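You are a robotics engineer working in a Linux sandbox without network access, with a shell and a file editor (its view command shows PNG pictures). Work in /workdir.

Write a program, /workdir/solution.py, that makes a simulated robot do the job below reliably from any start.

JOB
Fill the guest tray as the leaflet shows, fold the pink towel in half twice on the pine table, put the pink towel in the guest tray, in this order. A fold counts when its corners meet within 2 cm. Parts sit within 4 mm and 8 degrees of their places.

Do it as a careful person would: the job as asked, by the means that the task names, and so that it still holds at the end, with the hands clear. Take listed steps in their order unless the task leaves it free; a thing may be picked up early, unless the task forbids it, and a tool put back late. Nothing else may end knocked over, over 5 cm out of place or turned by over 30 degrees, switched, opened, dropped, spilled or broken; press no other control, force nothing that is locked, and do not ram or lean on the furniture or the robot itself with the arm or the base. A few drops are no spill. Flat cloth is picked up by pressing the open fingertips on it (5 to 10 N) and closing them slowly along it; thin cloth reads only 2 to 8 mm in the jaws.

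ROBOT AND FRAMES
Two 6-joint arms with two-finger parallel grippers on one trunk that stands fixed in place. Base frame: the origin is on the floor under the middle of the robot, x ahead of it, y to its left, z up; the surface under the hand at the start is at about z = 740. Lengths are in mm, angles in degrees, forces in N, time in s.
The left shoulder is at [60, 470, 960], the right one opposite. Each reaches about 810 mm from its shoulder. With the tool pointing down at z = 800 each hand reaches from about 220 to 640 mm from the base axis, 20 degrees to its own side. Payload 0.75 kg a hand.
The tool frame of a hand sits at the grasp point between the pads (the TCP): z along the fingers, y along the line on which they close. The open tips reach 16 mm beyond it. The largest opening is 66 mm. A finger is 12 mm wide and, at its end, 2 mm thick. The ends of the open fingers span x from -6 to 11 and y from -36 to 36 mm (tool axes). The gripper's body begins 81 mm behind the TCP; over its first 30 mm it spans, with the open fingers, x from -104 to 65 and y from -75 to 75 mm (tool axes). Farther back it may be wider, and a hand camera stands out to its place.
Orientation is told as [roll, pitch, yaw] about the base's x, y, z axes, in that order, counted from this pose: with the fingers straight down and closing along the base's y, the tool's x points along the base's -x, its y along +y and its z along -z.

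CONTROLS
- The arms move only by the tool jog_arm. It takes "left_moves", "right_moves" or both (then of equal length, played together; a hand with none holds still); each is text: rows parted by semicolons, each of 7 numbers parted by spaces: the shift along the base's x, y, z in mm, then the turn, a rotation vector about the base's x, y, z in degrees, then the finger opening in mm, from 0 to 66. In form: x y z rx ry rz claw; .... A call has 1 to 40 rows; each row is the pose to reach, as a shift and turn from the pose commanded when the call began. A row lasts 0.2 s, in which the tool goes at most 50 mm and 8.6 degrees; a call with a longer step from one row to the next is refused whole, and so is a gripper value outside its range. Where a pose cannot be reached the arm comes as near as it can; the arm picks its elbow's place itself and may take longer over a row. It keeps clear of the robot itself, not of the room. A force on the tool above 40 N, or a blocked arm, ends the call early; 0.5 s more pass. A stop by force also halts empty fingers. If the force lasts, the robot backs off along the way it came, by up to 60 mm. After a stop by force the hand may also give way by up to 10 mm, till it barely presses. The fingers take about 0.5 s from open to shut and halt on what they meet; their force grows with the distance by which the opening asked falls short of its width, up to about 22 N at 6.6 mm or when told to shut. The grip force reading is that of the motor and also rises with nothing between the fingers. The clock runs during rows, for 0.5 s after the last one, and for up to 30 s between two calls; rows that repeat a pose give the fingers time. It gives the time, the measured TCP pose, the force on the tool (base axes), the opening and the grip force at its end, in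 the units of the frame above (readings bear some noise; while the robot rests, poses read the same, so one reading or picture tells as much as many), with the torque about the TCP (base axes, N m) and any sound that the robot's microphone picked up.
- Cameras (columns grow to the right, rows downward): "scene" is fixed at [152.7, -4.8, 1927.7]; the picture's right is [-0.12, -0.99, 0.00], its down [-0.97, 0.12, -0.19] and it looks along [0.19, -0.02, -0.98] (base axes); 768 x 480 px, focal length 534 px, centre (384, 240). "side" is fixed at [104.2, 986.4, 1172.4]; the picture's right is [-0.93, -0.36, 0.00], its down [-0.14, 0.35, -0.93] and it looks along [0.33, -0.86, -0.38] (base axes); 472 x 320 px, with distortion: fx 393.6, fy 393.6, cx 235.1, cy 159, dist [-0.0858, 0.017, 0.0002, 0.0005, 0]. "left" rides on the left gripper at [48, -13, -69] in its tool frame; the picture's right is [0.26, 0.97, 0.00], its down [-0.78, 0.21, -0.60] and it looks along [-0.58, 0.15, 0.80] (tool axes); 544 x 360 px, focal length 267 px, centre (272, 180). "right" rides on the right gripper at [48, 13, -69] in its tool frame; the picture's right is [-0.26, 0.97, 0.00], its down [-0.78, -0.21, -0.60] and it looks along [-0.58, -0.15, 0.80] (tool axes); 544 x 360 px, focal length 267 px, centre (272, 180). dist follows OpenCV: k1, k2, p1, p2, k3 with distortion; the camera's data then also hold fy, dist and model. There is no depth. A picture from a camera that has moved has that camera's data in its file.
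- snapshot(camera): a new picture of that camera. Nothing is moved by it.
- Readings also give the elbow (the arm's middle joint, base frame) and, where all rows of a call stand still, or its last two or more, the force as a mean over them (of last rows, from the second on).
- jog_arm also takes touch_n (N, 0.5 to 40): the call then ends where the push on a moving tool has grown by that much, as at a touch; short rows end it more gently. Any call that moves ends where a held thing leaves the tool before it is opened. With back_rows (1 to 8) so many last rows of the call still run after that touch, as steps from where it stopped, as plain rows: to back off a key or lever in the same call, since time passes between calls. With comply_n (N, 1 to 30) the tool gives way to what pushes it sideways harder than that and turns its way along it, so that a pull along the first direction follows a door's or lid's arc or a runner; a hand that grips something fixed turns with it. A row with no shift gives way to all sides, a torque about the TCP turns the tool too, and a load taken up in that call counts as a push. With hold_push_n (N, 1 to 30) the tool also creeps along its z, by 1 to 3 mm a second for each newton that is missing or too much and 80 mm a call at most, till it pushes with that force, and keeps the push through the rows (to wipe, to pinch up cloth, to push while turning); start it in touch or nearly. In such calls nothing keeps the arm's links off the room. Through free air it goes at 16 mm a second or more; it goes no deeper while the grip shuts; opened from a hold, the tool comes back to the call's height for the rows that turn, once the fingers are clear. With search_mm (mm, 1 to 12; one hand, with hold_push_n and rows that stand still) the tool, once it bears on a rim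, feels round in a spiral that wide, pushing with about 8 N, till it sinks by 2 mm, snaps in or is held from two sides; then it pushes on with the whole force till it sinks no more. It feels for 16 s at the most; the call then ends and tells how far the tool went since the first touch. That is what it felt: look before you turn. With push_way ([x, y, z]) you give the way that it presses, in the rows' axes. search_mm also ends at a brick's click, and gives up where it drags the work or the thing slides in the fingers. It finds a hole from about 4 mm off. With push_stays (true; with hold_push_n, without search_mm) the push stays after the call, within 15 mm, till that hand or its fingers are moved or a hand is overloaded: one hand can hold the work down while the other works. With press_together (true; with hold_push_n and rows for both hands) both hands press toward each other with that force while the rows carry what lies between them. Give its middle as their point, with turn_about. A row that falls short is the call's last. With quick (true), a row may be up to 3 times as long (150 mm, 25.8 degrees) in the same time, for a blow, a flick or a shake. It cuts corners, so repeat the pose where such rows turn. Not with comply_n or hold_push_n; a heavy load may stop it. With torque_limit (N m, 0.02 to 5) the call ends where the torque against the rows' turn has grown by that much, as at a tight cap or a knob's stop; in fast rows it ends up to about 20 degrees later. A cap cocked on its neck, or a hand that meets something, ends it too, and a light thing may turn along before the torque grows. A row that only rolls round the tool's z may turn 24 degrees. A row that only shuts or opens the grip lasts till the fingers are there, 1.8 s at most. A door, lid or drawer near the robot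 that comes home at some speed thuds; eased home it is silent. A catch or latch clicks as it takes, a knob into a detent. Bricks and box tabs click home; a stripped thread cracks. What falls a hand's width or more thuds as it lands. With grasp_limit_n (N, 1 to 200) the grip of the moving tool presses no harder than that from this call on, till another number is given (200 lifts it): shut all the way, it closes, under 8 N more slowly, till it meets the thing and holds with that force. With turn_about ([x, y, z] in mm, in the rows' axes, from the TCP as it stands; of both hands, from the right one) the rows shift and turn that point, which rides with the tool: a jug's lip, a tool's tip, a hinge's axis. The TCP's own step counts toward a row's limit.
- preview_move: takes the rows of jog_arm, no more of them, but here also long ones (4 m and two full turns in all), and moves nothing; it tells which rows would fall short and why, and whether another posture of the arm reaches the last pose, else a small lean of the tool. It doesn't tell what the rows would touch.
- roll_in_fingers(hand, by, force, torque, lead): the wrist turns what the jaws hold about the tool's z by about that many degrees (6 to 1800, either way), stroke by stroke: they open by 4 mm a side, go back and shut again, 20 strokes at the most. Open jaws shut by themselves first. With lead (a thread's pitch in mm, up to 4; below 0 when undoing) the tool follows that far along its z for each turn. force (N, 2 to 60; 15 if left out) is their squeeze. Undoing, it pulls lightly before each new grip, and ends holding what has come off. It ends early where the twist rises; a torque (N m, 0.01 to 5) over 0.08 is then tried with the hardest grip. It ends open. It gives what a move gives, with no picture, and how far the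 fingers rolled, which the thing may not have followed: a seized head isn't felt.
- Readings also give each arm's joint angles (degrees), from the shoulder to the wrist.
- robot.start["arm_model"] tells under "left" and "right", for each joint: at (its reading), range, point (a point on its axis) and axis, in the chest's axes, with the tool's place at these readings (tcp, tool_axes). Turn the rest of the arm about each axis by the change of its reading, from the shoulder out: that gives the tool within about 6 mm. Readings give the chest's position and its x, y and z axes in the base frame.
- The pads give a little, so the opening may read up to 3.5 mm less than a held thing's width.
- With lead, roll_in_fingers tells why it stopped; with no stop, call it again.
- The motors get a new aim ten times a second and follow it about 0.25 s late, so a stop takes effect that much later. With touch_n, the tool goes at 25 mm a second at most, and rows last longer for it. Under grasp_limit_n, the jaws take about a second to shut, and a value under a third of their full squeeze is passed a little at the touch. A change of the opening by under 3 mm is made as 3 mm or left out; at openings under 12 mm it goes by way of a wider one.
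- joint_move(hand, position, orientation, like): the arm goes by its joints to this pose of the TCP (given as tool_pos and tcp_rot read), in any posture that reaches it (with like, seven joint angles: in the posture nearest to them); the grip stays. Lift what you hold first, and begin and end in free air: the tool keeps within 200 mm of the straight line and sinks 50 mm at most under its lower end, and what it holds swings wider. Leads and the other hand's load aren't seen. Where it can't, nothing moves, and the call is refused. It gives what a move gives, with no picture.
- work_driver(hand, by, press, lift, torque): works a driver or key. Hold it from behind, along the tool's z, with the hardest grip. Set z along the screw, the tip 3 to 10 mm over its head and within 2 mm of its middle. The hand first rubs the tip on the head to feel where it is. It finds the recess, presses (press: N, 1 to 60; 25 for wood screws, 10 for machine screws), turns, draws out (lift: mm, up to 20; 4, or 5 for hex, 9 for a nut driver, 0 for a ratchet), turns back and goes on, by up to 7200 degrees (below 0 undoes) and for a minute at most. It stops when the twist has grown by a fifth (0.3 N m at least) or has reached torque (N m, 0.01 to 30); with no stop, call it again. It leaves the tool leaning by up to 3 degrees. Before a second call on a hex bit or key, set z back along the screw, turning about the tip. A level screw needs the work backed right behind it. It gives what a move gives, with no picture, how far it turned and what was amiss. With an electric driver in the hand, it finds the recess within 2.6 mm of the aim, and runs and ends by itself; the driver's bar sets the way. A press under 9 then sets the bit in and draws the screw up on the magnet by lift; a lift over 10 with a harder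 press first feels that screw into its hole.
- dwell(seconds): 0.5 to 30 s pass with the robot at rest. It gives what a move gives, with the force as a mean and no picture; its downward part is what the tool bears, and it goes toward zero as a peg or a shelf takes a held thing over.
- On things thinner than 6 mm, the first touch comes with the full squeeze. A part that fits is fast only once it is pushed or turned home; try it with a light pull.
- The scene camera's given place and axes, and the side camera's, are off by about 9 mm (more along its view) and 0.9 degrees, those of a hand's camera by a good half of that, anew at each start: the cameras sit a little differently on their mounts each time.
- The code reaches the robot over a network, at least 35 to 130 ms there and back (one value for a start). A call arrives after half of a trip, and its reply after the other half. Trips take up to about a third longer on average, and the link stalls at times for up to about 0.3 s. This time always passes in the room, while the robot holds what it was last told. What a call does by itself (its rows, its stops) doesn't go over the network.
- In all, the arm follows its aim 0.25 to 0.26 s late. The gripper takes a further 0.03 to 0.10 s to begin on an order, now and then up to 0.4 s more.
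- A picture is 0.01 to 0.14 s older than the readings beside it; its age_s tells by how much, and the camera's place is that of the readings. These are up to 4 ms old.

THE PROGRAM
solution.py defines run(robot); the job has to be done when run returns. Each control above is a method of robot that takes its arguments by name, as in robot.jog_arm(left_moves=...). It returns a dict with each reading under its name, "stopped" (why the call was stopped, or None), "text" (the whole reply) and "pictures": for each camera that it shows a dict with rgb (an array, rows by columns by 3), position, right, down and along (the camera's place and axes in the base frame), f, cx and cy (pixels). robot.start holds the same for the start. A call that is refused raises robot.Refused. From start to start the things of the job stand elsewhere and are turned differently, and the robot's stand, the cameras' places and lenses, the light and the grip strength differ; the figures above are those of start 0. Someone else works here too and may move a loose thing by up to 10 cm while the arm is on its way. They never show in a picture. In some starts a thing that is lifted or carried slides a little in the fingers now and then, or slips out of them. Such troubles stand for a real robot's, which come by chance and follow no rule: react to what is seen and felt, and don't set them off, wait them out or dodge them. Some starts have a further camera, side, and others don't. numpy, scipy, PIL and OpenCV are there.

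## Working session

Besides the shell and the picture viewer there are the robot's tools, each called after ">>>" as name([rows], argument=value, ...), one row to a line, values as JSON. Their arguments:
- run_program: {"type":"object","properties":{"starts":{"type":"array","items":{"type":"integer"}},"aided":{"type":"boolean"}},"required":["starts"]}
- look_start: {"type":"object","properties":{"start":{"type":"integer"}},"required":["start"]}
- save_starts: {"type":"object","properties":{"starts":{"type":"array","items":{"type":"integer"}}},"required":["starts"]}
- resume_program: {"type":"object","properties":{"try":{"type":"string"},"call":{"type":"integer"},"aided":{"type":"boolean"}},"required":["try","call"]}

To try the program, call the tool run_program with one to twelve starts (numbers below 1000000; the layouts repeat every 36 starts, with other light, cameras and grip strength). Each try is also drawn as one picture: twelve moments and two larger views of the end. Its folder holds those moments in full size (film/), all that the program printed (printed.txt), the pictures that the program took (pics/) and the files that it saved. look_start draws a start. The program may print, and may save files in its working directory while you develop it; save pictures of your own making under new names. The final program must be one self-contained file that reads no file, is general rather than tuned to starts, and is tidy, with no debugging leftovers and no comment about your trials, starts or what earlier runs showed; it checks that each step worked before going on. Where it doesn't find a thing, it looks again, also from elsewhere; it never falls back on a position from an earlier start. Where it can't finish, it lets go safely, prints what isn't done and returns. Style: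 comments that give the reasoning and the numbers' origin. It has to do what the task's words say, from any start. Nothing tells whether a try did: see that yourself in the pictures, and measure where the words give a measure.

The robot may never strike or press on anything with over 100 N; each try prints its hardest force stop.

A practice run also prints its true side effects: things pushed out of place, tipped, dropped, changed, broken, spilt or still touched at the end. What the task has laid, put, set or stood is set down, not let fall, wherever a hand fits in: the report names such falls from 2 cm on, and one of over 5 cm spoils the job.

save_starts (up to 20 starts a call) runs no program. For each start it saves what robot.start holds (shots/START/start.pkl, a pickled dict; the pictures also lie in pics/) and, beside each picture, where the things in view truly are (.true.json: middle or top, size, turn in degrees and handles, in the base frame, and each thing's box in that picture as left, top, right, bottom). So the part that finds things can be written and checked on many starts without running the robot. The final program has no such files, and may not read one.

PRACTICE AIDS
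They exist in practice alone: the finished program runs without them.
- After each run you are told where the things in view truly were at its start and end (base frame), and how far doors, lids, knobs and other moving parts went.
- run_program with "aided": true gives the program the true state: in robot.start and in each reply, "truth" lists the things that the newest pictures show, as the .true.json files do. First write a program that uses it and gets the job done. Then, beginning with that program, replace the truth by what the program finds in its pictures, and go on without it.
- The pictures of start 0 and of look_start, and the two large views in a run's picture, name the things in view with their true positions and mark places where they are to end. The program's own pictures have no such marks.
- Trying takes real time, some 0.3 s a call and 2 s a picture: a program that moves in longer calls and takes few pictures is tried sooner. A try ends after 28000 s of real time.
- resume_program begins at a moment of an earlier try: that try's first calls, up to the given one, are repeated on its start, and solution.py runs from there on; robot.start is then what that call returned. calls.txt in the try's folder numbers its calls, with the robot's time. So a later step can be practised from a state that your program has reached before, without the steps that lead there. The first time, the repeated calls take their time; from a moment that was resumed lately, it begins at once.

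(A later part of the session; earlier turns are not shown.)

```bash
cd /workdir; cat src/30_vision.py
```

```text
# --------------------------------------------------------------------------
# Pictures
# --------------------------------------------------------------------------

def ramp(v, low, high):
    return np.clip((v - low) / (high - low), 0, 1)


def grown(mask, px):
    return cv2.dilate(mask.astype(np.uint8), cv2.getStructuringElement(cv2.MORPH_ELLIPSE, (2 * px + 1,) * 2)) > 0


def blobs(mask, least=1):
    """The mask's connected parts of at least so many pixels, largest first."""
    count, labels, stats, _ = cv2.connectedComponentsWithStats(mask.astype(np.uint8))
    areas = stats[1:, cv2.CC_STAT_AREA]
    return [labels == k + 1 for k in np.argsort(-areas)[:25] if areas[k] >= least]


def sample(image, uv):
    return ndimage.map_coordinates(image, [uv[..., 1], uv[..., 0]], order=1, mode="nearest")


def compose(a, b):
    """The pose b, given in the frame a, in the frame that a is given in."""
    return a[0] + a[1] @ b[0], a[1] @ b[1]


def relative(a, b):
    """The pose b as seen from the pose a."""
    return a[1].T @ (b[0] - a[0]), a[1].T @ b[1]


def inverse(a):
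    return -a[1].T @ a[0], a[1].T


def raised(pose, by):
    return pose[0] + by * UP, pose[1]


def given_pose(picture):
    axes = np.array([picture["right"], picture["down"], picture["along"]], float).T
    return np.array(picture["position"], float), Rotation.from_matrix(axes).as_matrix()


class Body:
    """A camera or a thing. Its pose is kept in the base frame or, while it
    has a holder, in that hand's tool frame."""

    def __init__(self, name, pose=None, holder=None):
        self.name, self.local, self.holder = name, pose, holder
        self.pieces = SHAPES.get(name)
        self.solid = SOLIDS.get(name)
        self.handled = self.dropped = False

    def nudged(self, d):
        return self.local[0] + d[:3], rot_vec(d[3:]) @ self.local[1]

    def pose(self):
        return compose(self.holder.pose(), self.local) if self.holder else self.local

    @property
    def place(self):
        return self.pose()[0]

    @property
    def yaw(self):
        return heading(self.pose()[1][:, 0])

    @property
    def upright(self):
        return self.pose()[1][2, 2] > 0.7

    def corners(self):
        """The points of its solid, in the base frame."""
        p, axes = self.pose()
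        return self.solid @ axes.T + p


class View:
    """One picture. Colours are taken as log ratios and counted from the
    wood's, which cancels the camera's cast, the light and the shadows."""

    def __init__(self, picture, camera):
        self.camera, self.hand = camera, camera.holder
        self.f = picture["f"]
        self.centre = np.array([picture["cx"], picture["cy"]]) - 0.5
        self.q = self.hand and self.hand.q
        self.rgb = picture["rgb"]
        r, g, b = self.planes = cv2.split(cv2.GaussianBlur(self.rgb.astype(np.float32), (0, 0), 0.6) + 8)
        tones = np.stack([np.log(r / g), np.log(b / g), np.log((r + g + b) / 3)])
        self.size = np.array(r.shape[::-1])
        if camera.wood is None:
            camera.wood = self.wood_tones(tones)
        self.red, self.blue, self.light = tones - camera.wood[:, None, None]
        self.maps = {}

    def wood_tones(self, tones):
        """The commonest warm, light colour on the table ahead of the robot."""
        uv = np.stack(np.meshgrid(*map(np.arange, self.size)), -1)
        ground = self.hit(uv, TABLE_Z)
        ahead = (np.abs(ground[..., 0] - 580) < 300) & (np.abs(ground[..., 1]) < 550)
        warm = ahead & (tones[0] - tones[1] > 0.2) & (tones[1] < -0.1)
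        return np.median(tones[:, warm & (tones[2] > np.median(tones[2, warm]) - 0.2)], axis=1)

    def likeness(self, colour):
        """How much each pixel has of a colour, mostly from 0 to 1. The limits
        lie between the clusters that the things form in (red, blue, light)."""
        if colour not in self.maps:
            red, blue, light = self.red, self.blue, self.light
            self.maps[colour] = np.float32({
                "dark": lambda: -1.5 * np.exp(light),
                "brown": lambda: ramp(light, -0.3, -0.6) * ramp(red, -0.1, 0.0) * ramp(blue, 0.6, 0.45),
                "white": lambda: ramp(blue - red, 0.05, 0.45) * ramp(red, 0.06, -0.04) * ramp(red, -0.55, -0.35)
                * ramp(light, -0.9, -0.55),
                "yellow": lambda: ramp(blue, -0.05, -0.35) * ramp(red + 0.15 * blue, 0.08, -0.02),
                "orange": lambda: ramp(red - blue, 0.1, 0.5) * ramp(red, -0.04, 0.04) * ramp(blue, 0.05, -0.05)
                * ramp(light, -1.5, -1.0),
                "teal": lambda: ramp(red, -0.2, -0.7) * ramp(blue, 0.0, 0.2),
                "purple": lambda: ramp(blue - 0.7 * np.abs(red - 0.08), 0.3, 0.7),
                "pink": lambda: ramp(blue, 0.05, 0.3) * ramp(red, -0.05, 0.07) * ramp(blue - 0.7 * red, 0.62, 0.5)
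                * ramp(light + 2 * blue + red, 0.15, 0.5),
                "robot": lambda: (light < -0.7) & (red < 0.03) & (red > -0.45) & (blue > 0.1) & (blue < 0.6),
                "wood": lambda: (np.abs(red) < 0.12) & (np.abs(blue - 0.02) < 0.16) & (light > -0.7),
            }[colour]())
        return self.maps[colour]

    def sharpen(self, uv, normals):
        """A likeness puts an edge up to 2 px toward its darker side. This is the
        way from there, along the normal, to where the plain colours change."""
        line, way = np.arange(-2, 2.01, 0.5), np.zeros(len(uv))
        for _ in range(3):
            at = uv[:, None] + (way[:, None] + line)[..., None] * normals[:, None]
            change = np.diff(np.stack([sample(plane, at) for plane in self.planes], -1), axis=1)
            weight = np.maximum(np.einsum("ijk,ik->ij", change, change.sum(1)), 1e-3) ** 2
            way = np.clip(way + weight @ (line[1:] - 0.25) / weight.sum(1), -2, 2)
        return way

    def carrier(self, d=0.0):
        return self.hand.tool(self.q + self.hand.zero + d) if self.hand else (np.zeros(3), np.eye(3))

    def pose(self):
        return compose(self.carrier(), self.camera.local)

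    def pixels(self, points):
        """Where points given in the camera's own frame appear."""
        return points[..., :2] / np.maximum(points[..., 2:], 1.0) * self.f + self.centre

    def project(self, points):
        eye, axes = self.pose()
        return self.pixels((np.asarray(points) - eye) @ axes)

    def hit(self, uv, z):
        """Where the rays through these pixels come down to the height z."""
        eye, axes = self.pose()
        flat = (np.asarray(uv, float) - self.centre) / self.f
        rays = np.concatenate([flat, np.ones_like(flat[..., :1])], -1) @ axes.T
        return eye + rays * (z - eye[2]) / np.minimum(rays[..., 2:], -1e-3)

    def within(self, uv, margin=3):
        return ((uv > margin) & (uv < self.size - 1 - margin)).all(-1)

    def shows(self, thing):
        """Whether a thing's colour fills the place where it is believed to be."""
        p, axes = thing.pose()
        uv = self.project(np.vstack([piece.points for piece in thing.pieces]) @ axes.T + p)
        inside = cv2.fillConvexPoly(np.zeros(self.size[::-1], np.uint8), cv2.convexHull(np.int32(uv.round())), 1) > 0
        return inside.any() and self.likeness(thing.pieces[0].colour)[inside].mean() > 0.35

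    def outline(self, pieces, pose):
        """Points along the outlines of a thing at this pose in the camera's
        frame: in the thing's frame, with their outward normals in the picture."""
        hulls, points, normals = [], [], []
        for piece in pieces:
            piece = piece.beyond(pose[1][2], 8 - pose[0][2])
            if piece is None:
                continue
            uv = self.pixels(piece.points @ pose[1].T + pose[0])
            order = cv2.convexHull(uv.astype(np.float32), returnPoints=False)[:, 0]
            hulls.append(uv[order].astype(np.float32))
            a, b = order, np.roll(order, -1)
            keep = ~(piece.cut[a] & piece.cut[b])
            a, b = a[keep], b[keep]
            lengths = np.linalg.norm(uv[b] - uv[a], axis=1)
            ends = np.cumsum(lengths)
            along = np.arange(0.5, lengths.sum() - 0.1, np.clip(lengths.sum() / 70, 1.5, 7))
            k = np.searchsorted(ends, along)
            t = (1 - (ends[k] - along) / lengths[k])[:, None]
            near, far = (piece.points[end[k]] @ pose[1][2:].T + pose[0][2] for end in (a, b))
            t = t * near / (t * near + (1 - t) * far)    # evenly spaced in the picture
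            points.append(piece.points[a[k]] * (1 - t) + piece.points[b[k]] * t)
            normals.append(unit(uv[b[k]] - uv[a[k]])[:, ::-1] * [1, -1])
        if not points:
            return np.zeros((0, 3)), np.zeros((0, 2))
        points, normals = np.vstack(points), np.vstack(normals)
        if len(pieces) == len(POCKETS) + 1:
            # The tray's walls hide the edges of its pockets from a low eye.
            eye = -pose[1].T @ pose[0]
            rim = points + (eye - points) * (TRAY_HEIGHT - BOARD_Z) / (eye[2] - BOARD_Z)
            shown = (np.abs(points[:, 2] - BOARD_Z) > 0.01) | (np.abs(rim - BOARD[0])[:, :2] < BOARD[1]).all(1)
        else:
            outside = self.pixels(points @ pose[1].T + pose[0]) + normals
            shown = np.array([all(cv2.pointPolygonTest(hull, tuple(p), False) < 0 for hull in hulls)
                              for p in outside], bool)
        return points[shown], normals[shown]


# --------------------------------------------------------------------------
# What the robot believes: its own errors and the things' poses
# --------------------------------------------------------------------------

# Spreads (three shifts in mm, three turns in degrees) of a thing that has just been found or put down.
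STANDING = (60, 60, 0.3, 0.2, 0.2, 15)
# The share of each joint's error that changes with the posture, in degrees, and the way it takes to change.
SAG, SAG_WAY = 0.15, 200.0
SHIFT = (7, 7, 4, 0, 0, 0)


class World:
    """A Kalman filter over the joints' offsets, the cameras' mounts and the
    things' poses. Each outline that is fitted to a picture improves them all,
    so the arms' errors of several degrees are learnt as the work goes on."""

    def __init__(self, rig):
        self.rig = rig
        start = rig.robot.start["pictures"]
        self.cameras = {"scene": Body("scene", given_pose(start["scene"]))}
        self.told_mounts = {hand: relative(hand.tool(hand.q), given_pose(start[hand.name])) for hand in rig.hands}
        self.cameras.update({hand.name: Body(hand.name, mount, hand) for hand, mount in self.told_mounts.items()})
        self.things = {name: Body(name) for name in SHAPES}
        self.fingers = {hand: Body("fingers", (np.zeros(3), np.eye(3)), hand) for hand in rig.hands}
        blocks = [*self.cameras.values(), *self.things.values(), *self.fingers.values(),
                  *itertools.product(rig.hands, ("offset", "sag", "shift")), "swell"]
        self.block = {key: slice(6 * k, 6 * k + 6) for k, key in enumerate(blocks)}
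        self.cov = np.zeros((6 * len(blocks),) * 2)
        # The errors' sizes are those that the robot's description gives.
        for camera in self.cameras.values():
            camera.wood = None
            self.doubt(camera, (6, 4, 7, 0.4, 0.4, 0.4) if camera.holder else (9, 9, 16, 0.8, 0.8, 0.8))
        for hand in rig.hands:
            self.doubt((hand, "offset"), (0.6, 0.6, 0.8, 2, 2, 2))
            self.doubt((hand, "sag"), (SAG,) * 6)
            self.doubt((hand, "shift"), SHIFT)
        self.sag = {hand: np.zeros(6) for hand in rig.hands}
        self.last_seen_from = {hand: hand.place for hand in rig.hands}
        self.heap = np.zeros(GROUND.shape[:2], bool)     # where the towel may lie under a thing

    def doubt(self, key, spread):
        """Forget what was known about a block, but for its mean."""
        k = self.block[key]
        self.cov[k], self.cov[:, k] = 0, 0
        self.cov[k, k] = np.diag(np.square(spread))

    def loosen(self, things, spread):
        """Allow for some things having been nudged as one."""
        together = np.zeros((len(self.cov), 6))
        for thing in things:
            together[self.block[thing]] = np.eye(6)
            together[self.block[thing]][:3, 3:] = np.radians(np.cross(np.eye(3), thing.place - things[0].place)).T
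        self.cov += together @ np.diag(np.square(spread)) @ together.T

    def look(self, name):
        return self.take_in(name, self.rig.robot.snapshot(camera=name)["pictures"][name])

    def take_in(self, name, picture):
        hand = self.cameras[name].holder
        if hand:
            # The camera's pose is told more finely, and later, than the tool's.
            p, axes = compose(given_pose(picture), inverse(self.told_mounts[hand]))
            q = hand.joints(p + hand.shift, axes, hand.q)
            if q is not None and np.abs(q - hand.q).max() < 1:
                hand.q = q
        view = View(picture, self.cameras[name])
        if hand:
            place = view.carrier()[0]
            kept = 0.98 * np.exp(-norm(place - self.last_seen_from[hand]) / SAG_WAY)
            self.last_seen_from[hand] = place
            k = self.block[hand, "sag"]
            self.cov[k] *= kept
            self.cov[:, k] *= kept
            self.cov[k, k] += (1 - kept ** 2) * SAG ** 2 * np.eye(6)
            hand.zero = hand.zero - (1 - kept) * self.sag[hand]
            self.sag[hand] = kept * self.sag[hand]
            self.fingers[hand].pieces = finger_pair(hand.width)
        return view

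    def seen_pose(self, view, thing, d=None):
        """A thing's pose in the camera's frame, with the belief changed by d."""
        d = np.zeros(len(self.cov)) if d is None else d
        eye, pose = view.camera.nudged(d[self.block[view.camera]]), thing.nudged(d[self.block[thing]])
        if thing.holder is not view.hand:
            if view.hand:
                offset, sag, shift = (d[self.block[view.hand, kind]] for kind in ("offset", "sag", "shift"))
                eye = compose(view.carrier(offset + sag), eye)
                eye = eye[0] + shift[:3], eye[1]
            if thing.holder:
                pose = compose(thing.holder.pose(), pose)
        return relative(eye, pose)

    def hidden(self, view, thing):
        """The pixels where the robot or another thing may cover this one."""
        cover = np.zeros(view.size[::-1], np.uint8)
        if thing.name != "fingers":
            cover |= cv2.morphologyEx(np.uint8(view.likeness("robot")), cv2.MORPH_OPEN, np.ones((3, 3)))
        if thing.name == "guest tray":
            cover |= view.likeness("pink") > 0.5
        depth = norm(self.seen_pose(view, thing)[0])
        for other in [*self.things.values(), self.fingers.get(view.hand)]:
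            if other is None or other is thing or other.local is None or other.name == "guest tray":
                continue
            p, axes = self.seen_pose(view, other)
            if thing.name == "guest tray" or other.holder or norm(p) < depth:
                for points in [piece.points for piece in other.pieces] if other.solid is None else [other.solid]:
                    seen = points @ axes.T + p
                    if seen[:, 2].min() > 8:
                        cv2.fillConvexPoly(cover, cv2.convexHull(np.int32(view.pixels(seen).round())), 1)
        return grown(cover, 4 if view.hand else 2)

    def match(self, view, thing, span, hidden=None):
        """Slide the thing's outline over the picture by up to `span` pixels.
        Returns the best contrast across it, and that shift."""
        pose = self.seen_pose(view, thing)
        points, normals = view.outline(thing.pieces, pose)
        uv = view.pixels(points @ pose[1].T + pose[0])
        shown = view.within(uv)
        if hidden is not None:
            shown &= sample(np.float32(hidden), uv) < 0.5
        if shown.sum() < 10:
            return 0.0, np.zeros(2)
        uv, normals = uv[shown], normals[shown]
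        image, best = view.likeness(thing.pieces[0].colour), np.zeros(2)
        for step, reach in ((max(1.0, span / 12), span), (0.5, max(1.0, span / 12))):
            line = np.arange(-reach, reach + 0.01, step)
            shifts = best + np.stack(np.meshgrid(line, line), -1).reshape(-1, 2)
            at, across = uv + shifts[:, None], normals * max(1.5, step)
            scores = np.clip(sample(image, at - across) - sample(image, at + across), -0.5, 0.7).mean(1)
            best = shifts[scores.argmax()]
        return scores.max(), best

    def fit(self, view, thing, share=0.55, least=0.2):
        """Fit the thing's outline to the picture's edges. The belief is updated
        only if edges lie along `share` of what is not hidden and `least` of
        the whole, and the change is plausible. Returns whether it was."""
        # Blur and the colour's limits shift a whole outline in or out, so its size tells little.
        self.doubt("swell", (0.5, 0, 0, 0, 0, 0))
        keys = ["swell", view.camera, thing] + [key for key in self.block if isinstance(key, tuple) and key[0] is view.hand]
        free = np.concatenate([np.arange(len(self.cov))[self.block[key]] for key in keys])
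        free = free[np.diag(self.cov)[free] > 0]
        prior = self.cov[np.ix_(free, free)]
        image, hidden = view.likeness(thing.pieces[0].colour), self.hidden(view, thing)
        d = np.zeros(len(self.cov))
        for round_, reach in enumerate((7, 5, 4, 3, 2.5, 2.5)):
            pose = self.seen_pose(view, thing, d)
            points, normals = view.outline(thing.pieces, pose)
            seen = points @ pose[1].T + pose[0]
            uv = view.pixels(seen) + d[free[0]] * normals
            shown, whole = view.within(uv), len(uv)
            if shown.sum() < 12:
                return False
            points, normals, seen, uv = points[shown], normals[shown], seen[shown], uv[shown]
            slopes = [np.ones(len(uv))]
            for k in free[1:]:
                p, axes = self.seen_pose(view, thing, d + 0.01 * (np.arange(len(d)) == k))
                slopes.append(((view.pixels(points @ axes.T + p) - view.pixels(seen)) * normals).sum(1) / 0.01)
            slopes = np.array(slopes).T
            shift = np.zeros(2)
            if round_ == 0:
                spread = np.sqrt(np.einsum("ij,jk,ik->i", slopes, prior, slopes).max())
                shift = self.match(view, thing, np.clip(3 * spread, 3, 48 if view.hand else 10), hidden)[1]
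            offsets, found = nearest_edges(image, uv + shift, normals, reach if view.hand else 0.6 * reach)
            if view.hand:    # in the scene's coarse picture, shadows lie too close to the edges
                offsets += view.sharpen(uv + shift + offsets[:, None] * normals, normals)
            offsets += normals @ shift
            column, row = np.clip(uv + shift, 0, view.size - 1).round().astype(int).T
            shown = ~hidden[row, column] & view.within(uv + shift)
            found &= shown
            if found.sum() < 12:
                return False
            # An edge is good to 0.4 px and a shape to 0.2 mm; neighbours err alike, so 20 count at most.
            noise = np.hypot(0.4, 0.2 * view.f / seen[:, 2])
            misfit = offsets - normals @ shift
            for _ in range(3):
                weights = found / (1 + (misfit / (noise * reach / 2)) ** 2) / noise ** 2 / max(1, found.sum() / 20)
                information = slopes.T @ (weights[:, None] * slopes)
                step = np.linalg.solve(information + np.linalg.inv(prior),
                                       slopes.T @ (weights * (offsets + slopes @ d[free])))
                misfit = offsets - slopes @ (step - d[free])
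            d[free] = step
        good = found & (np.abs(misfit) < 2.5 * noise)
        pull = np.linalg.solve(prior, d[free])
        self.last = dict(uv=uv, normals=normals, offsets=offsets, good=good, shown=shown, chi=pull @ d[free], misfit=misfit, points=points, swell=d[free[0]])
        if good.sum() < max(12, share * shown.sum(), min(least * whole, 45)) or pull @ d[free] > 45:
            return False
        link = self.cov[:, free].copy()
        self.cov -= link @ np.linalg.solve(np.eye(len(free)) + information @ prior, information) @ link.T
        self.cov = (self.cov + self.cov.T) / 2
        self.correct(link @ pull)
        return True

    def correct(self, d):
        for key, k in self.block.items():
            if isinstance(key, tuple):
                hand, kind = key
                if kind == "shift":
                    hand.shift, hand.shoulder = hand.shift + d[k][:3], hand.shoulder + d[k][:3]
                else:
                    hand.zero = hand.zero + d[k]
                if kind == "sag":
                    self.sag[hand] = self.sag[hand] + d[k]
            elif isinstance(key, Body) and key.local is not None:
                key.local = key.nudged(d[k])

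    def find_fingers(self, view):
        """The first fit of the fingers, which tells where their camera sits.
        It may be 20 mm off along its view, which makes them a quarter larger."""
        camera, fingers = view.camera, self.fingers[view.hand]
        p, axes = camera.local
        trials = []
        for depth in range(-21, 22, 3):
            camera.local = (p + depth * axes[:, 2], axes)
            for span in (48, 8):
                score, shift = self.match(view, fingers, span)
                # A shift in the picture is mostly one of the camera across its view.
                away = (TIP * UP - camera.local[0]) @ axes[:, 2]
                camera.local = (camera.local[0] - axes[:, :2] @ shift * away / view.f, axes)
            trials.append((score, camera.local))
        camera.local = max(trials, key=lambda trial: trial[0])[1]
        if self.fit(view, fingers, 0.75):
            return True
        camera.local = (p, axes)
        return False

    def footing(self, place, dropped=False):
        """The height at which a thing would stand here, and the spread of its pose."""
        tray = self.things["guest tray"]
        outside = np.inf if tray.local is None else (np.abs(relative(tray.local, (place, DOWN))[0][:2]) - TRAY_HALF).max()
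        # What has fallen may lie askew on the towel or across a wall of the tray.
        if dropped and (self.heap[cells(place)] or outside < 20):
            return TABLE_Z + 17, (60, 60, 15, 12, 12, 15)
        if outside < 0:
            return TABLE_Z + 8, (60, 60, 4, 3, 3, 15)
        return TABLE_Z, STANDING

    def find(self, view, thing, near=None):
        """Look for a thing anywhere on the table, or within 160 mm of `near`:
        try its outline at each patch of its colour. Returns whether it is there."""
        tray = thing.name == "guest tray"
        top = thing.solid[:, 2].max()
        # Of the turns that look alike, the one nearest to the last is kept, since a grasp may be planned on it.
        last = 0 if thing.local is None or not thing.upright else thing.yaw
        if top < 30:
            stances = [rot_z(yaw) for yaw in (range(-45, 46, 3) if tray else last + np.arange(-90, 90, 10))]
        else:    # a round thing that has been in a hand may have toppled
            stances = [rot_z(last)] + [rot_z(yaw) @ rot_y(90) for yaw in range(0, 360 * thing.handled, 12)]
        before, trials = (thing.local, thing.holder, self.cov.copy()), []
        thing.holder = None
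        for blob in blobs(view.likeness("brown" if tray else thing.pieces[0].colour) > 0.5, 15):
            middle = np.argwhere(blob).mean(0)[::-1]
            z, spread = (TABLE_Z, STANDING) if tray else self.footing(view.hit(middle, TABLE_Z + 0.8 * top), thing.dropped)
            place = at_height(view.hit(middle, z + 0.8 * top), z)
            if not (150 < place[0] < 900 and abs(place[1]) < 800) or near is not None and norm(place - near) > 160:
                continue
            corners = view.project(np.vstack([piece.points for piece in thing.pieces]) + place)
            size = blob.sum() / cv2.contourArea(cv2.convexHull(np.float32(corners)))
            # The leaflet and the walls have white patches too, but no wood round them.
            around = grown(blob, 7) & ~grown(blob, 3) & ~(view.likeness("robot") > 0)
            wooden = np.max([view.likeness(colour) for colour in ("wood", "brown", "pink")], 0)[around].sum() > 0.5 * around.sum()
            if not 0.15 < size < 2.5 or near is None and not wooden:
                continue
            for axes in stances:
                head = 0.8 * top * axes[:, 2]
                height = z + head[2] - (thing.solid @ axes[2]).min()
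                thing.local = (view.hit(middle, height) - head, axes)
                score, shift = self.match(view, thing, np.clip(0.5 * np.sqrt(blob.sum()), 4, 40))
                trials.append((score * (1 if axes[2, 2] > 0.5 else 0.9), (view.hit(middle + shift, height) - head, axes), spread))
        for score, thing.local, spread in sorted(trials, key=lambda trial: -trial[0])[:2]:
            self.doubt(thing, spread)
            if score > 0.2 and self.fit(view, thing, least=0.45):
                return True
        thing.local, thing.holder, self.cov = before
        return False


def nearest_edges(image, uv, normals, reach):
    """Along each normal, the offset of the steepest fall within `reach`
    pixels, to a fraction of a pixel, and whether there is a clear one."""
    line = np.arange(-reach - 1, reach + 1.01, 0.5)
    profile = sample(image, uv[:, None] + line[:, None] * normals[:, None])
    fall, line = profile[:, :-3] - profile[:, 3:], (line[:-3] + line[3:]) / 2
    rows = np.arange(len(uv))
    k = np.clip((fall * np.exp(-0.5 * (line / reach) ** 2)).argmax(1), 1, len(line) - 2)
    for _ in range(2):
        k = np.clip(k + (fall[rows, k + 1] > fall[rows, k]) - (fall[rows, k - 1] > fall[rows, k]), 1, len(line) - 2)
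    a, b, c = (fall[rows, k + i] for i in (-1, 0, 1))
    offsets = line[k] + 0.5 * np.clip((a - c) / (2 * np.minimum(a - 2 * b + c, -1e-6)), -1, 1)
    return offsets, (b > 0.08) & (b >= a) & (b >= c)
```

```bash
cd /workdir; cat src/10_motion.py
```

```text
import contextlib
import copy
import itertools

import cv2
import numpy as np
from scipy import ndimage, optimize
from scipy.spatial import ConvexHull
from scipy.spatial.transform import Rotation

TABLE_Z = 740.0
UP = np.array([0.0, 0.0, 1.0])


class Failed(Exception):
    """A step that did not work out; the message says which."""


# --------------------------------------------------------------------------
# Geometry and kinematics
# --------------------------------------------------------------------------

DOWN = np.diag([-1.0, 1.0, -1.0])    # tool axes at roll = pitch = yaw = 0
# Link sizes, read off robot.start["arm_model"].
UPPER_ARM = np.array([60.0, 0.0, 300.0])
FOREARM = 300.0
WRIST_TO_TCP = 199.7
TIP = 16.0                           # the fingertips reach this far past the TCP
OPEN = 66.0


def unit(v):
    v = np.asarray(v, float)
    return v / (np.linalg.norm(v, axis=-1, keepdims=True) + 1e-12)


def norm(v):
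    return float(np.linalg.norm(v))


def wrap(angle, period=360.0):
    return (angle + period / 2) % period - period / 2


def heading(v):
    return float(np.degrees(np.arctan2(v[1], v[0])))


def toward(angle):
    a = np.radians(angle)
    return np.array([np.cos(a), np.sin(a), 0.0])


def at_height(p, z):
    return np.array([p[0], p[1], z], float)


def rot_z(angle):
    c, s = np.cos(np.radians(angle)), np.sin(np.radians(angle))
    return np.array([[c, -s, 0], [s, c, 0], [0, 0, 1]])


def rot_y(angle):
    c, s = np.cos(np.radians(angle)), np.sin(np.radians(angle))
    return np.array([[c, 0, s], [0, 1, 0], [-s, 0, c]])


def rot_vec(v):
    return cv2.Rodrigues(np.radians(np.asarray(v, float)))[0]


def turn_between(a, b):
    """Rotation vector in degrees, base axes, that takes axes a to axes b."""
    return Rotation.from_matrix(b @ a.T).as_rotvec(degrees=True)


def tool_axes(yaw, tilt=0.0, spin=0.0):
    """Fingers lean by tilt toward the heading yaw. Without spin they close
    level, across that heading, and the hand's camera looks along it."""
    return rot_z(yaw) @ rot_y(-tilt) @ rot_z(spin) @ DOWN


class Hand:
    """One arm: its kinematics, what has been learnt about its errors, and
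    its latest readings."""

    def __init__(self, name, start):
        self.name = name
        self.side = 1 if name == "left" else -1
        self.shoulder = (np.array(start["arm_model"][name]["point"][1])
                         + start["chest position"])
        self.zero = np.zeros(6)          # true joint angles minus read ones
        self.shift = np.zeros(3)         # the shoulder's true place minus the told one
        self.lag_bias = np.zeros((2, 6))
        self.forward = np.ones(6, int)   # the way that each joint last went
        self.extra = np.zeros(6)         # the lag that lag_band did not foresee, last time in free air
        self.opening = OPEN              # as commanded
        self.read(start)
        self.command = self.q            # the joint angles of the commanded pose
        self.in_step = False             # whether that is known exactly

    def read(self, reply):
        axes = Rotation.from_euler("xyz", reply[self.name + "_tcp_rot"], degrees=True).as_matrix() @ DOWN
        rough = np.delete(reply[self.name + "_joint angles"], 2)
        # The tool's pose is told more finely than the joints, except with the arm straight.
        fine = self.joints(reply[self.name + "_tool_pos"] + self.shift, axes, rough)
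        self.q = fine if fine is not None and np.abs(fine - rough).max() < 1 else rough
        self.width = reply[self.name + "_width"]
        self.force = np.array(reply[self.name + "_contact_force"])

    def chain(self, q):
        """Elbow, wrist, TCP and tool axes at the joint angles q."""
        axes = rot_z(-self.side * q[0]) @ rot_y(q[1])
        elbow = self.shoulder + axes @ UPPER_ARM
        axes = axes @ rot_y(q[2])
        wrist = elbow + FOREARM * axes[:, 2]
        axes = axes @ rot_z(-self.side * q[3]) @ rot_y(q[4]) @ rot_z(-self.side * q[5])
        return elbow, wrist, wrist + WRIST_TO_TCP * axes[:, 2], axes

    def tool(self, q):
        return self.chain(q)[2:]

    def joints(self, p, axes, like=None):
        """Joint angles for a tool pose, elbow up, or None beyond the reach."""
        w = np.asarray(p) - WRIST_TO_TCP * axes[:, 2] - self.shoulder
        d, upper = norm(w), norm(UPPER_ARM)
        if not 60 < d < upper + FOREARM:
            return None
        aim = np.degrees(np.arctan2(norm(w[:2]), w[2]))
        lift = aim - np.degrees(np.arccos((upper ** 2 + d * d - FOREARM ** 2) / (2 * upper * d))
                                + np.arctan2(UPPER_ARM[0], UPPER_ARM[2]))
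        fore = aim + np.degrees(np.arccos((FOREARM ** 2 + d * d - upper ** 2) / (2 * FOREARM * d)))
        m = (rot_z(heading(w)) @ rot_y(fore)).T @ axes
        roll, pitch = heading(m[:, 2]), np.degrees(np.arccos(np.clip(m[2, 2], -1, 1)))
        spin = heading(((rot_z(roll) @ rot_y(pitch)).T @ m)[:, 0])
        s = -self.side
        q = np.array([s * heading(w), lift, fore - lift, s * roll, pitch, s * spin])
        if like is not None and abs(wrap(q[3] - like[3])) > 90:
            q[3:] = wrap(q[3] + 180), -q[4], wrap(q[5] + 180)    # the mirrored wrist
        return q

    def can_reach(self, p, axes):
        """Within the joint ranges of arm_model by a margin, and off the
        straight elbow and straight wrist, where small moves need large turns."""
        q = self.joints(p, axes)
        if q is None:
            return False
        q = q - self.zero
        return bool(-45 < q[1] < 66 and 42 < q[2] < 160 and abs(q[3]) < 100
                    and 10 < q[4] < 120 and abs(q[5]) < 168)

    def can_pass(self, p, axes):
        """Whether rows may lead through this pose. Near a straight wrist the arm would flip over."""
        q = self.joints(p, axes)
        return q is None or bool(q[2] < 165 and abs(q[3]) < 110 and q[4] > 9)

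    def leaned(self, p, axes):
        """These tool axes, leant away from the shoulder no more than it takes
        to bring p within reach. The wrist then comes up to 200 mm nearer."""
        outward = unit(np.asarray(p) - self.shoulder)
        pivot = unit(np.cross(axes[:, 2], outward))
        for angle in np.arange(0, np.degrees(np.arccos(np.clip(axes[:, 2] @ outward, -1, 1))) + 1):
            leant = rot_vec(angle * pivot) @ axes
            q = self.joints(p, leant)
            if q is not None and q[1] - self.zero[1] < 67.5 and q[2] > 39:
                return leant
        raise Failed("the %s hand cannot reach %s" % (self.name, np.round(p)))

    def pose(self):
        """Where the TCP truly is, and the tool's axes."""
        return self.tool(self.q + self.zero)

    @property
    def place(self):
        return self.pose()[0]

    @property
    def axes(self):
        return self.pose()[1]

    def bearing(self, p):
        return heading(np.asarray(p)[:2] - self.shoulder[:2])

    def between(self, a, b, t):
        """A fraction t of the way from pose a to pose b. The tool turns the
        way round that keeps the wrist off its stop, which lies straight back."""
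        first, last = (wrap(heading(axes[:, 1]) - 90 - self.bearing(p)) + self.bearing(p) for p, axes in (a[:2], b[:2]))
        rest = turn_between(rot_z(last - first) @ a[1], b[1])
        return a[0] + t * (b[0] - a[0]), rot_vec(t * rest) @ rot_z(t * (last - first)) @ a[1]

    def lag_band(self, q):
        """Command minus angle at which each joint slides backward (row 0) and
        forward (row 1). Measured by stepping the joints to and fro; the
        shoulder's share grows with the lever of the arm's weight."""
        elbow, wrist = self.chain(q)[:2]
        lever = norm((elbow - self.shoulder)[:2]) + norm((wrist - self.shoulder)[:2])
        return self.lag_bias + [[-0.17, -0.5 - 0.0033 * lever, -0.6, -0.17, -0.33, -0.12],
                                [0.17, 0.3 - 0.00103 * lever, 0.18, 0.17, 0.02, 0.2]]


def blend(a, b, t):
    """The pose a fraction t of the straight way from pose a to pose b."""
    return a[0] + t * (np.asarray(b[0]) - a[0]), rot_vec(t * turn_between(a[1], b[1])) @ a[1]


def rows_needed(a, b, step, turn=7.0):
    return max(1, int(np.ceil(max(norm(np.asarray(b[0]) - a[0]) / step, norm(turn_between(a[1], b[1])) / turn))))


class Rig:
    """Moves the hands through true poses and takes pictures."""

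    def __init__(self, robot):
        self.robot = robot
        self.left, self.right = Hand("left", robot.start), Hand("right", robot.start)
        self.hands = (self.left, self.right)
        self.stopped, self.short = None, False

    def order(self, control, **arguments):
        try:
            reply = control(**arguments)
        except self.robot.Refused as refusal:
            raise Failed(str(refusal)) from None
        for hand in self.hands:
            hand.read(reply)
        self.stopped = reply["stopped"]
        self.short = "hand out of reach" in reply["text"]    # which ends the call for both hands
        self.time = reply["time"]

    def jump(self, hand, p, axes):
        """Go by the joints to a pose in free air. Unlike the rows, this order
        is absolute, so afterwards the commanded pose is known exactly."""
        command = hand.joints(p, hand.leaned(p, axes)) - hand.zero
        p, axes = hand.tool(command)
        angles = Rotation.from_matrix(axes @ DOWN).as_euler("xyz", degrees=True)
        self.order(self.robot.joint_move, hand=hand.name, position=(p - hand.shift).tolist(),
                   orientation=angles.tolist(), like=np.insert(command, 2, 0).tolist())
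        hand.command, hand.in_step, hand.extra = command, not self.stopped, np.zeros(6)

    def play(self, paths, free=True, **options):
        """Run each hand through its list of poses, one pose a row; a third
        entry in a pose sets the opening. Every joint is commanded ahead of
        its aim by the lag at which it begins to slide, since the dead band
        would otherwise cost up to 25 mm at the tool. `free` says that nothing
        is touched, so that the lag at the end can be learnt from."""
        commands, ends, each = {}, {}, np.arange(6)
        for hand, path in paths.items():
            q, last = hand.q, hand.place
            commands[hand] = [(*hand.tool(hand.command), hand.opening)]
            for pose in path:
                aim = hand.joints(pose[0], hand.leaned(pose[0], pose[1]), q + hand.zero) - hand.zero
                # Turning back costs more in accuracy than a quarter of a degree is worth.
                goes = np.abs(aim - q) > np.where((aim > q) == hand.forward, 0.1, 0.25)
                hand.forward, q = np.where(goes, aim > q, hand.forward), np.where(goes, aim, q)
                hand.extra, last = hand.extra * np.exp(-norm(pose[0] - last) / 200), pose[0]
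                command = aim + hand.lag_band(aim)[hand.forward, each] + hand.extra
                commands[hand].append((*hand.tool(command), pose[2] if len(pose) > 2 else commands[hand][-1][2]))
            ends[hand] = (command, np.abs(aim - hand.q) > 1)
        self.send(commands, options)
        for hand, (command, moved) in ends.items():
            hand.command = command
            if self.stopped:
                # The command was cut short and has been set to where the tool is.
                hand.command, hand.in_step = hand.q, False
            elif self.short or options.get("hold_push_n"):
                # The robot has changed the command, to keep clear of itself or to keep up the push.
                hand.command, hand.in_step = hand.q + hand.lag_band(hand.q)[hand.forward, each], False
            elif free:
                unforeseen = command - hand.q - hand.lag_band(hand.q)[hand.forward, each]
                if hand.in_step:
                    learnt = 0.2 * moved * np.clip(unforeseen, -0.6, 0.6)
                    hand.lag_bias[hand.forward, each] += learnt
                else:    # most likely the command was not what it was taken for
                    learnt = 0.7 * moved * unforeseen
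                    hand.command = command - learnt
                hand.extra = np.clip(unforeseen - learnt, -1.5, 1.5)

    def send(self, commands, options):
        """Send lists of commanded poses, each beginning with the present one."""
        fine = {hand: poses[:1] for hand, poses in commands.items()}
        stretch = 3 if options.get("quick") else 1
        for k in range(1, len(next(iter(commands.values())))):
            # A row may go 50 mm and 8.6 degrees at most.
            n = max(rows_needed(c[k - 1], c[k], 49 * stretch, 8.4 * stretch) for c in commands.values())
            for hand, c in commands.items():
                fine[hand] += [(*blend(c[k - 1], c[k], i / n), c[k][2]) for i in range(1, n + 1)]
        for first in range(0, len(next(iter(fine.values()))) - 1, 40):
            rows = {}
            for hand, poses in fine.items():
                p0, axes0, _ = poses[first]
                part = poses[first + 1:first + 41]
                rows[hand.name + "_moves"] = "; ".join(
                    " ".join("%.3f" % v for v in (*(p - p0), *turn_between(axes0, axes), opening))
                    for p, axes, opening in part)
                hand.opening = part[-1][2]
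            self.order(self.robot.jog_arm, **rows, **options)
            if self.stopped:
                return

    def move(self, goals, step=35.0, free=True, **options):
        """Move in straight lines through each hand's list of poses, the hands
        in step, by about `step` mm a row, easing into the last pose."""
        paths = {hand: [] for hand in goals}
        last = {hand: hand.pose() for hand in goals}
        legs = len(next(iter(goals.values())))
        for k in range(legs):
            n = max(rows_needed(last[hand], poses[k], step) for hand, poses in goals.items())
            parts = np.arange(1, n + 1) / n
            if k == legs - 1 and max(norm(poses[k][0] - last[hand][0]) for hand, poses in goals.items()) > 12 * n:
                parts = np.insert(parts, n - 1, 1 - 0.3 / n)
            for hand, poses in goals.items():
                paths[hand] += [blend(last[hand], poses[k], t) + tuple(poses[k][2:]) for t in parts]
                last[hand] = poses[k]
        self.play(paths, free, **options)

    def expect(self, goals):
        """Make sure that the last move ran to its end and got there."""
        if self.stopped:
            raise Failed(self.stopped)
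        for hand, pose in goals.items():
            if norm(hand.place - pose[0]) > 25:
                raise Failed("the %s hand fell short of its aim" % hand.name)

    def approach(self, hand, pose):
        """Come down onto a pose from 16 mm above and a little aside, so that
        the shoulder's joints and the elbow all arrive in a definite direction."""
        wrist = pose[0] - WRIST_TO_TCP * pose[1][:, 2] - hand.shoulder
        aside = rot_z(heading(wrist)) @ [4.5 if wrist[2] > 0 else -4.5, 4, 0]
        self.play({hand: [(pose[0] + height * UP + share * aside, pose[1])
                          for height, share in ((14, 1), (16, 1), (9, 0.5), (3, 0), (0, 0))]})

    def settle(self, hand, pose, within=1.0, tries=3):
        """Approach a pose again until the hand is no further off than `within`,
        or twice that in height; returns how far off it is. A joint that turns back
        for a small step misses by up to 5 mm, but the same approach repeats to 0.7 mm."""
        for left in range(tries, -1, -1):
            off = norm((hand.place - pose[0]) * [1, 1, 0.5])
            if off <= within or not left:
                return off
            self.approach(hand, pose)

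    def grip(self, openings, rows=1, relax=False, **options):
        """Change the openings evenly over some rows. The arms keep their push or,
        to relax, give it up. The gripper leaves out steps of under 3 mm."""
        commands, ends = {}, {}
        for hand, opening in openings.items():
            ends[hand] = hand.q + hand.lag_band(hand.q).mean(0) if relax else hand.command
            first = np.clip(hand.width if opening > hand.opening else hand.opening, 0, OPEN)
            commands[hand] = [(*hand.tool(hand.command), hand.opening)] + [(*hand.tool(ends[hand]), hand.opening)] * relax
            commands[hand] += [(*hand.tool(ends[hand]), w) for w in np.linspace(first, opening, rows + 1)[1:]]
        self.send(commands, options)
        for hand, command in ends.items():
            hand.command, hand.in_step = (hand.q, False) if self.stopped else (command, hand.in_step)
```

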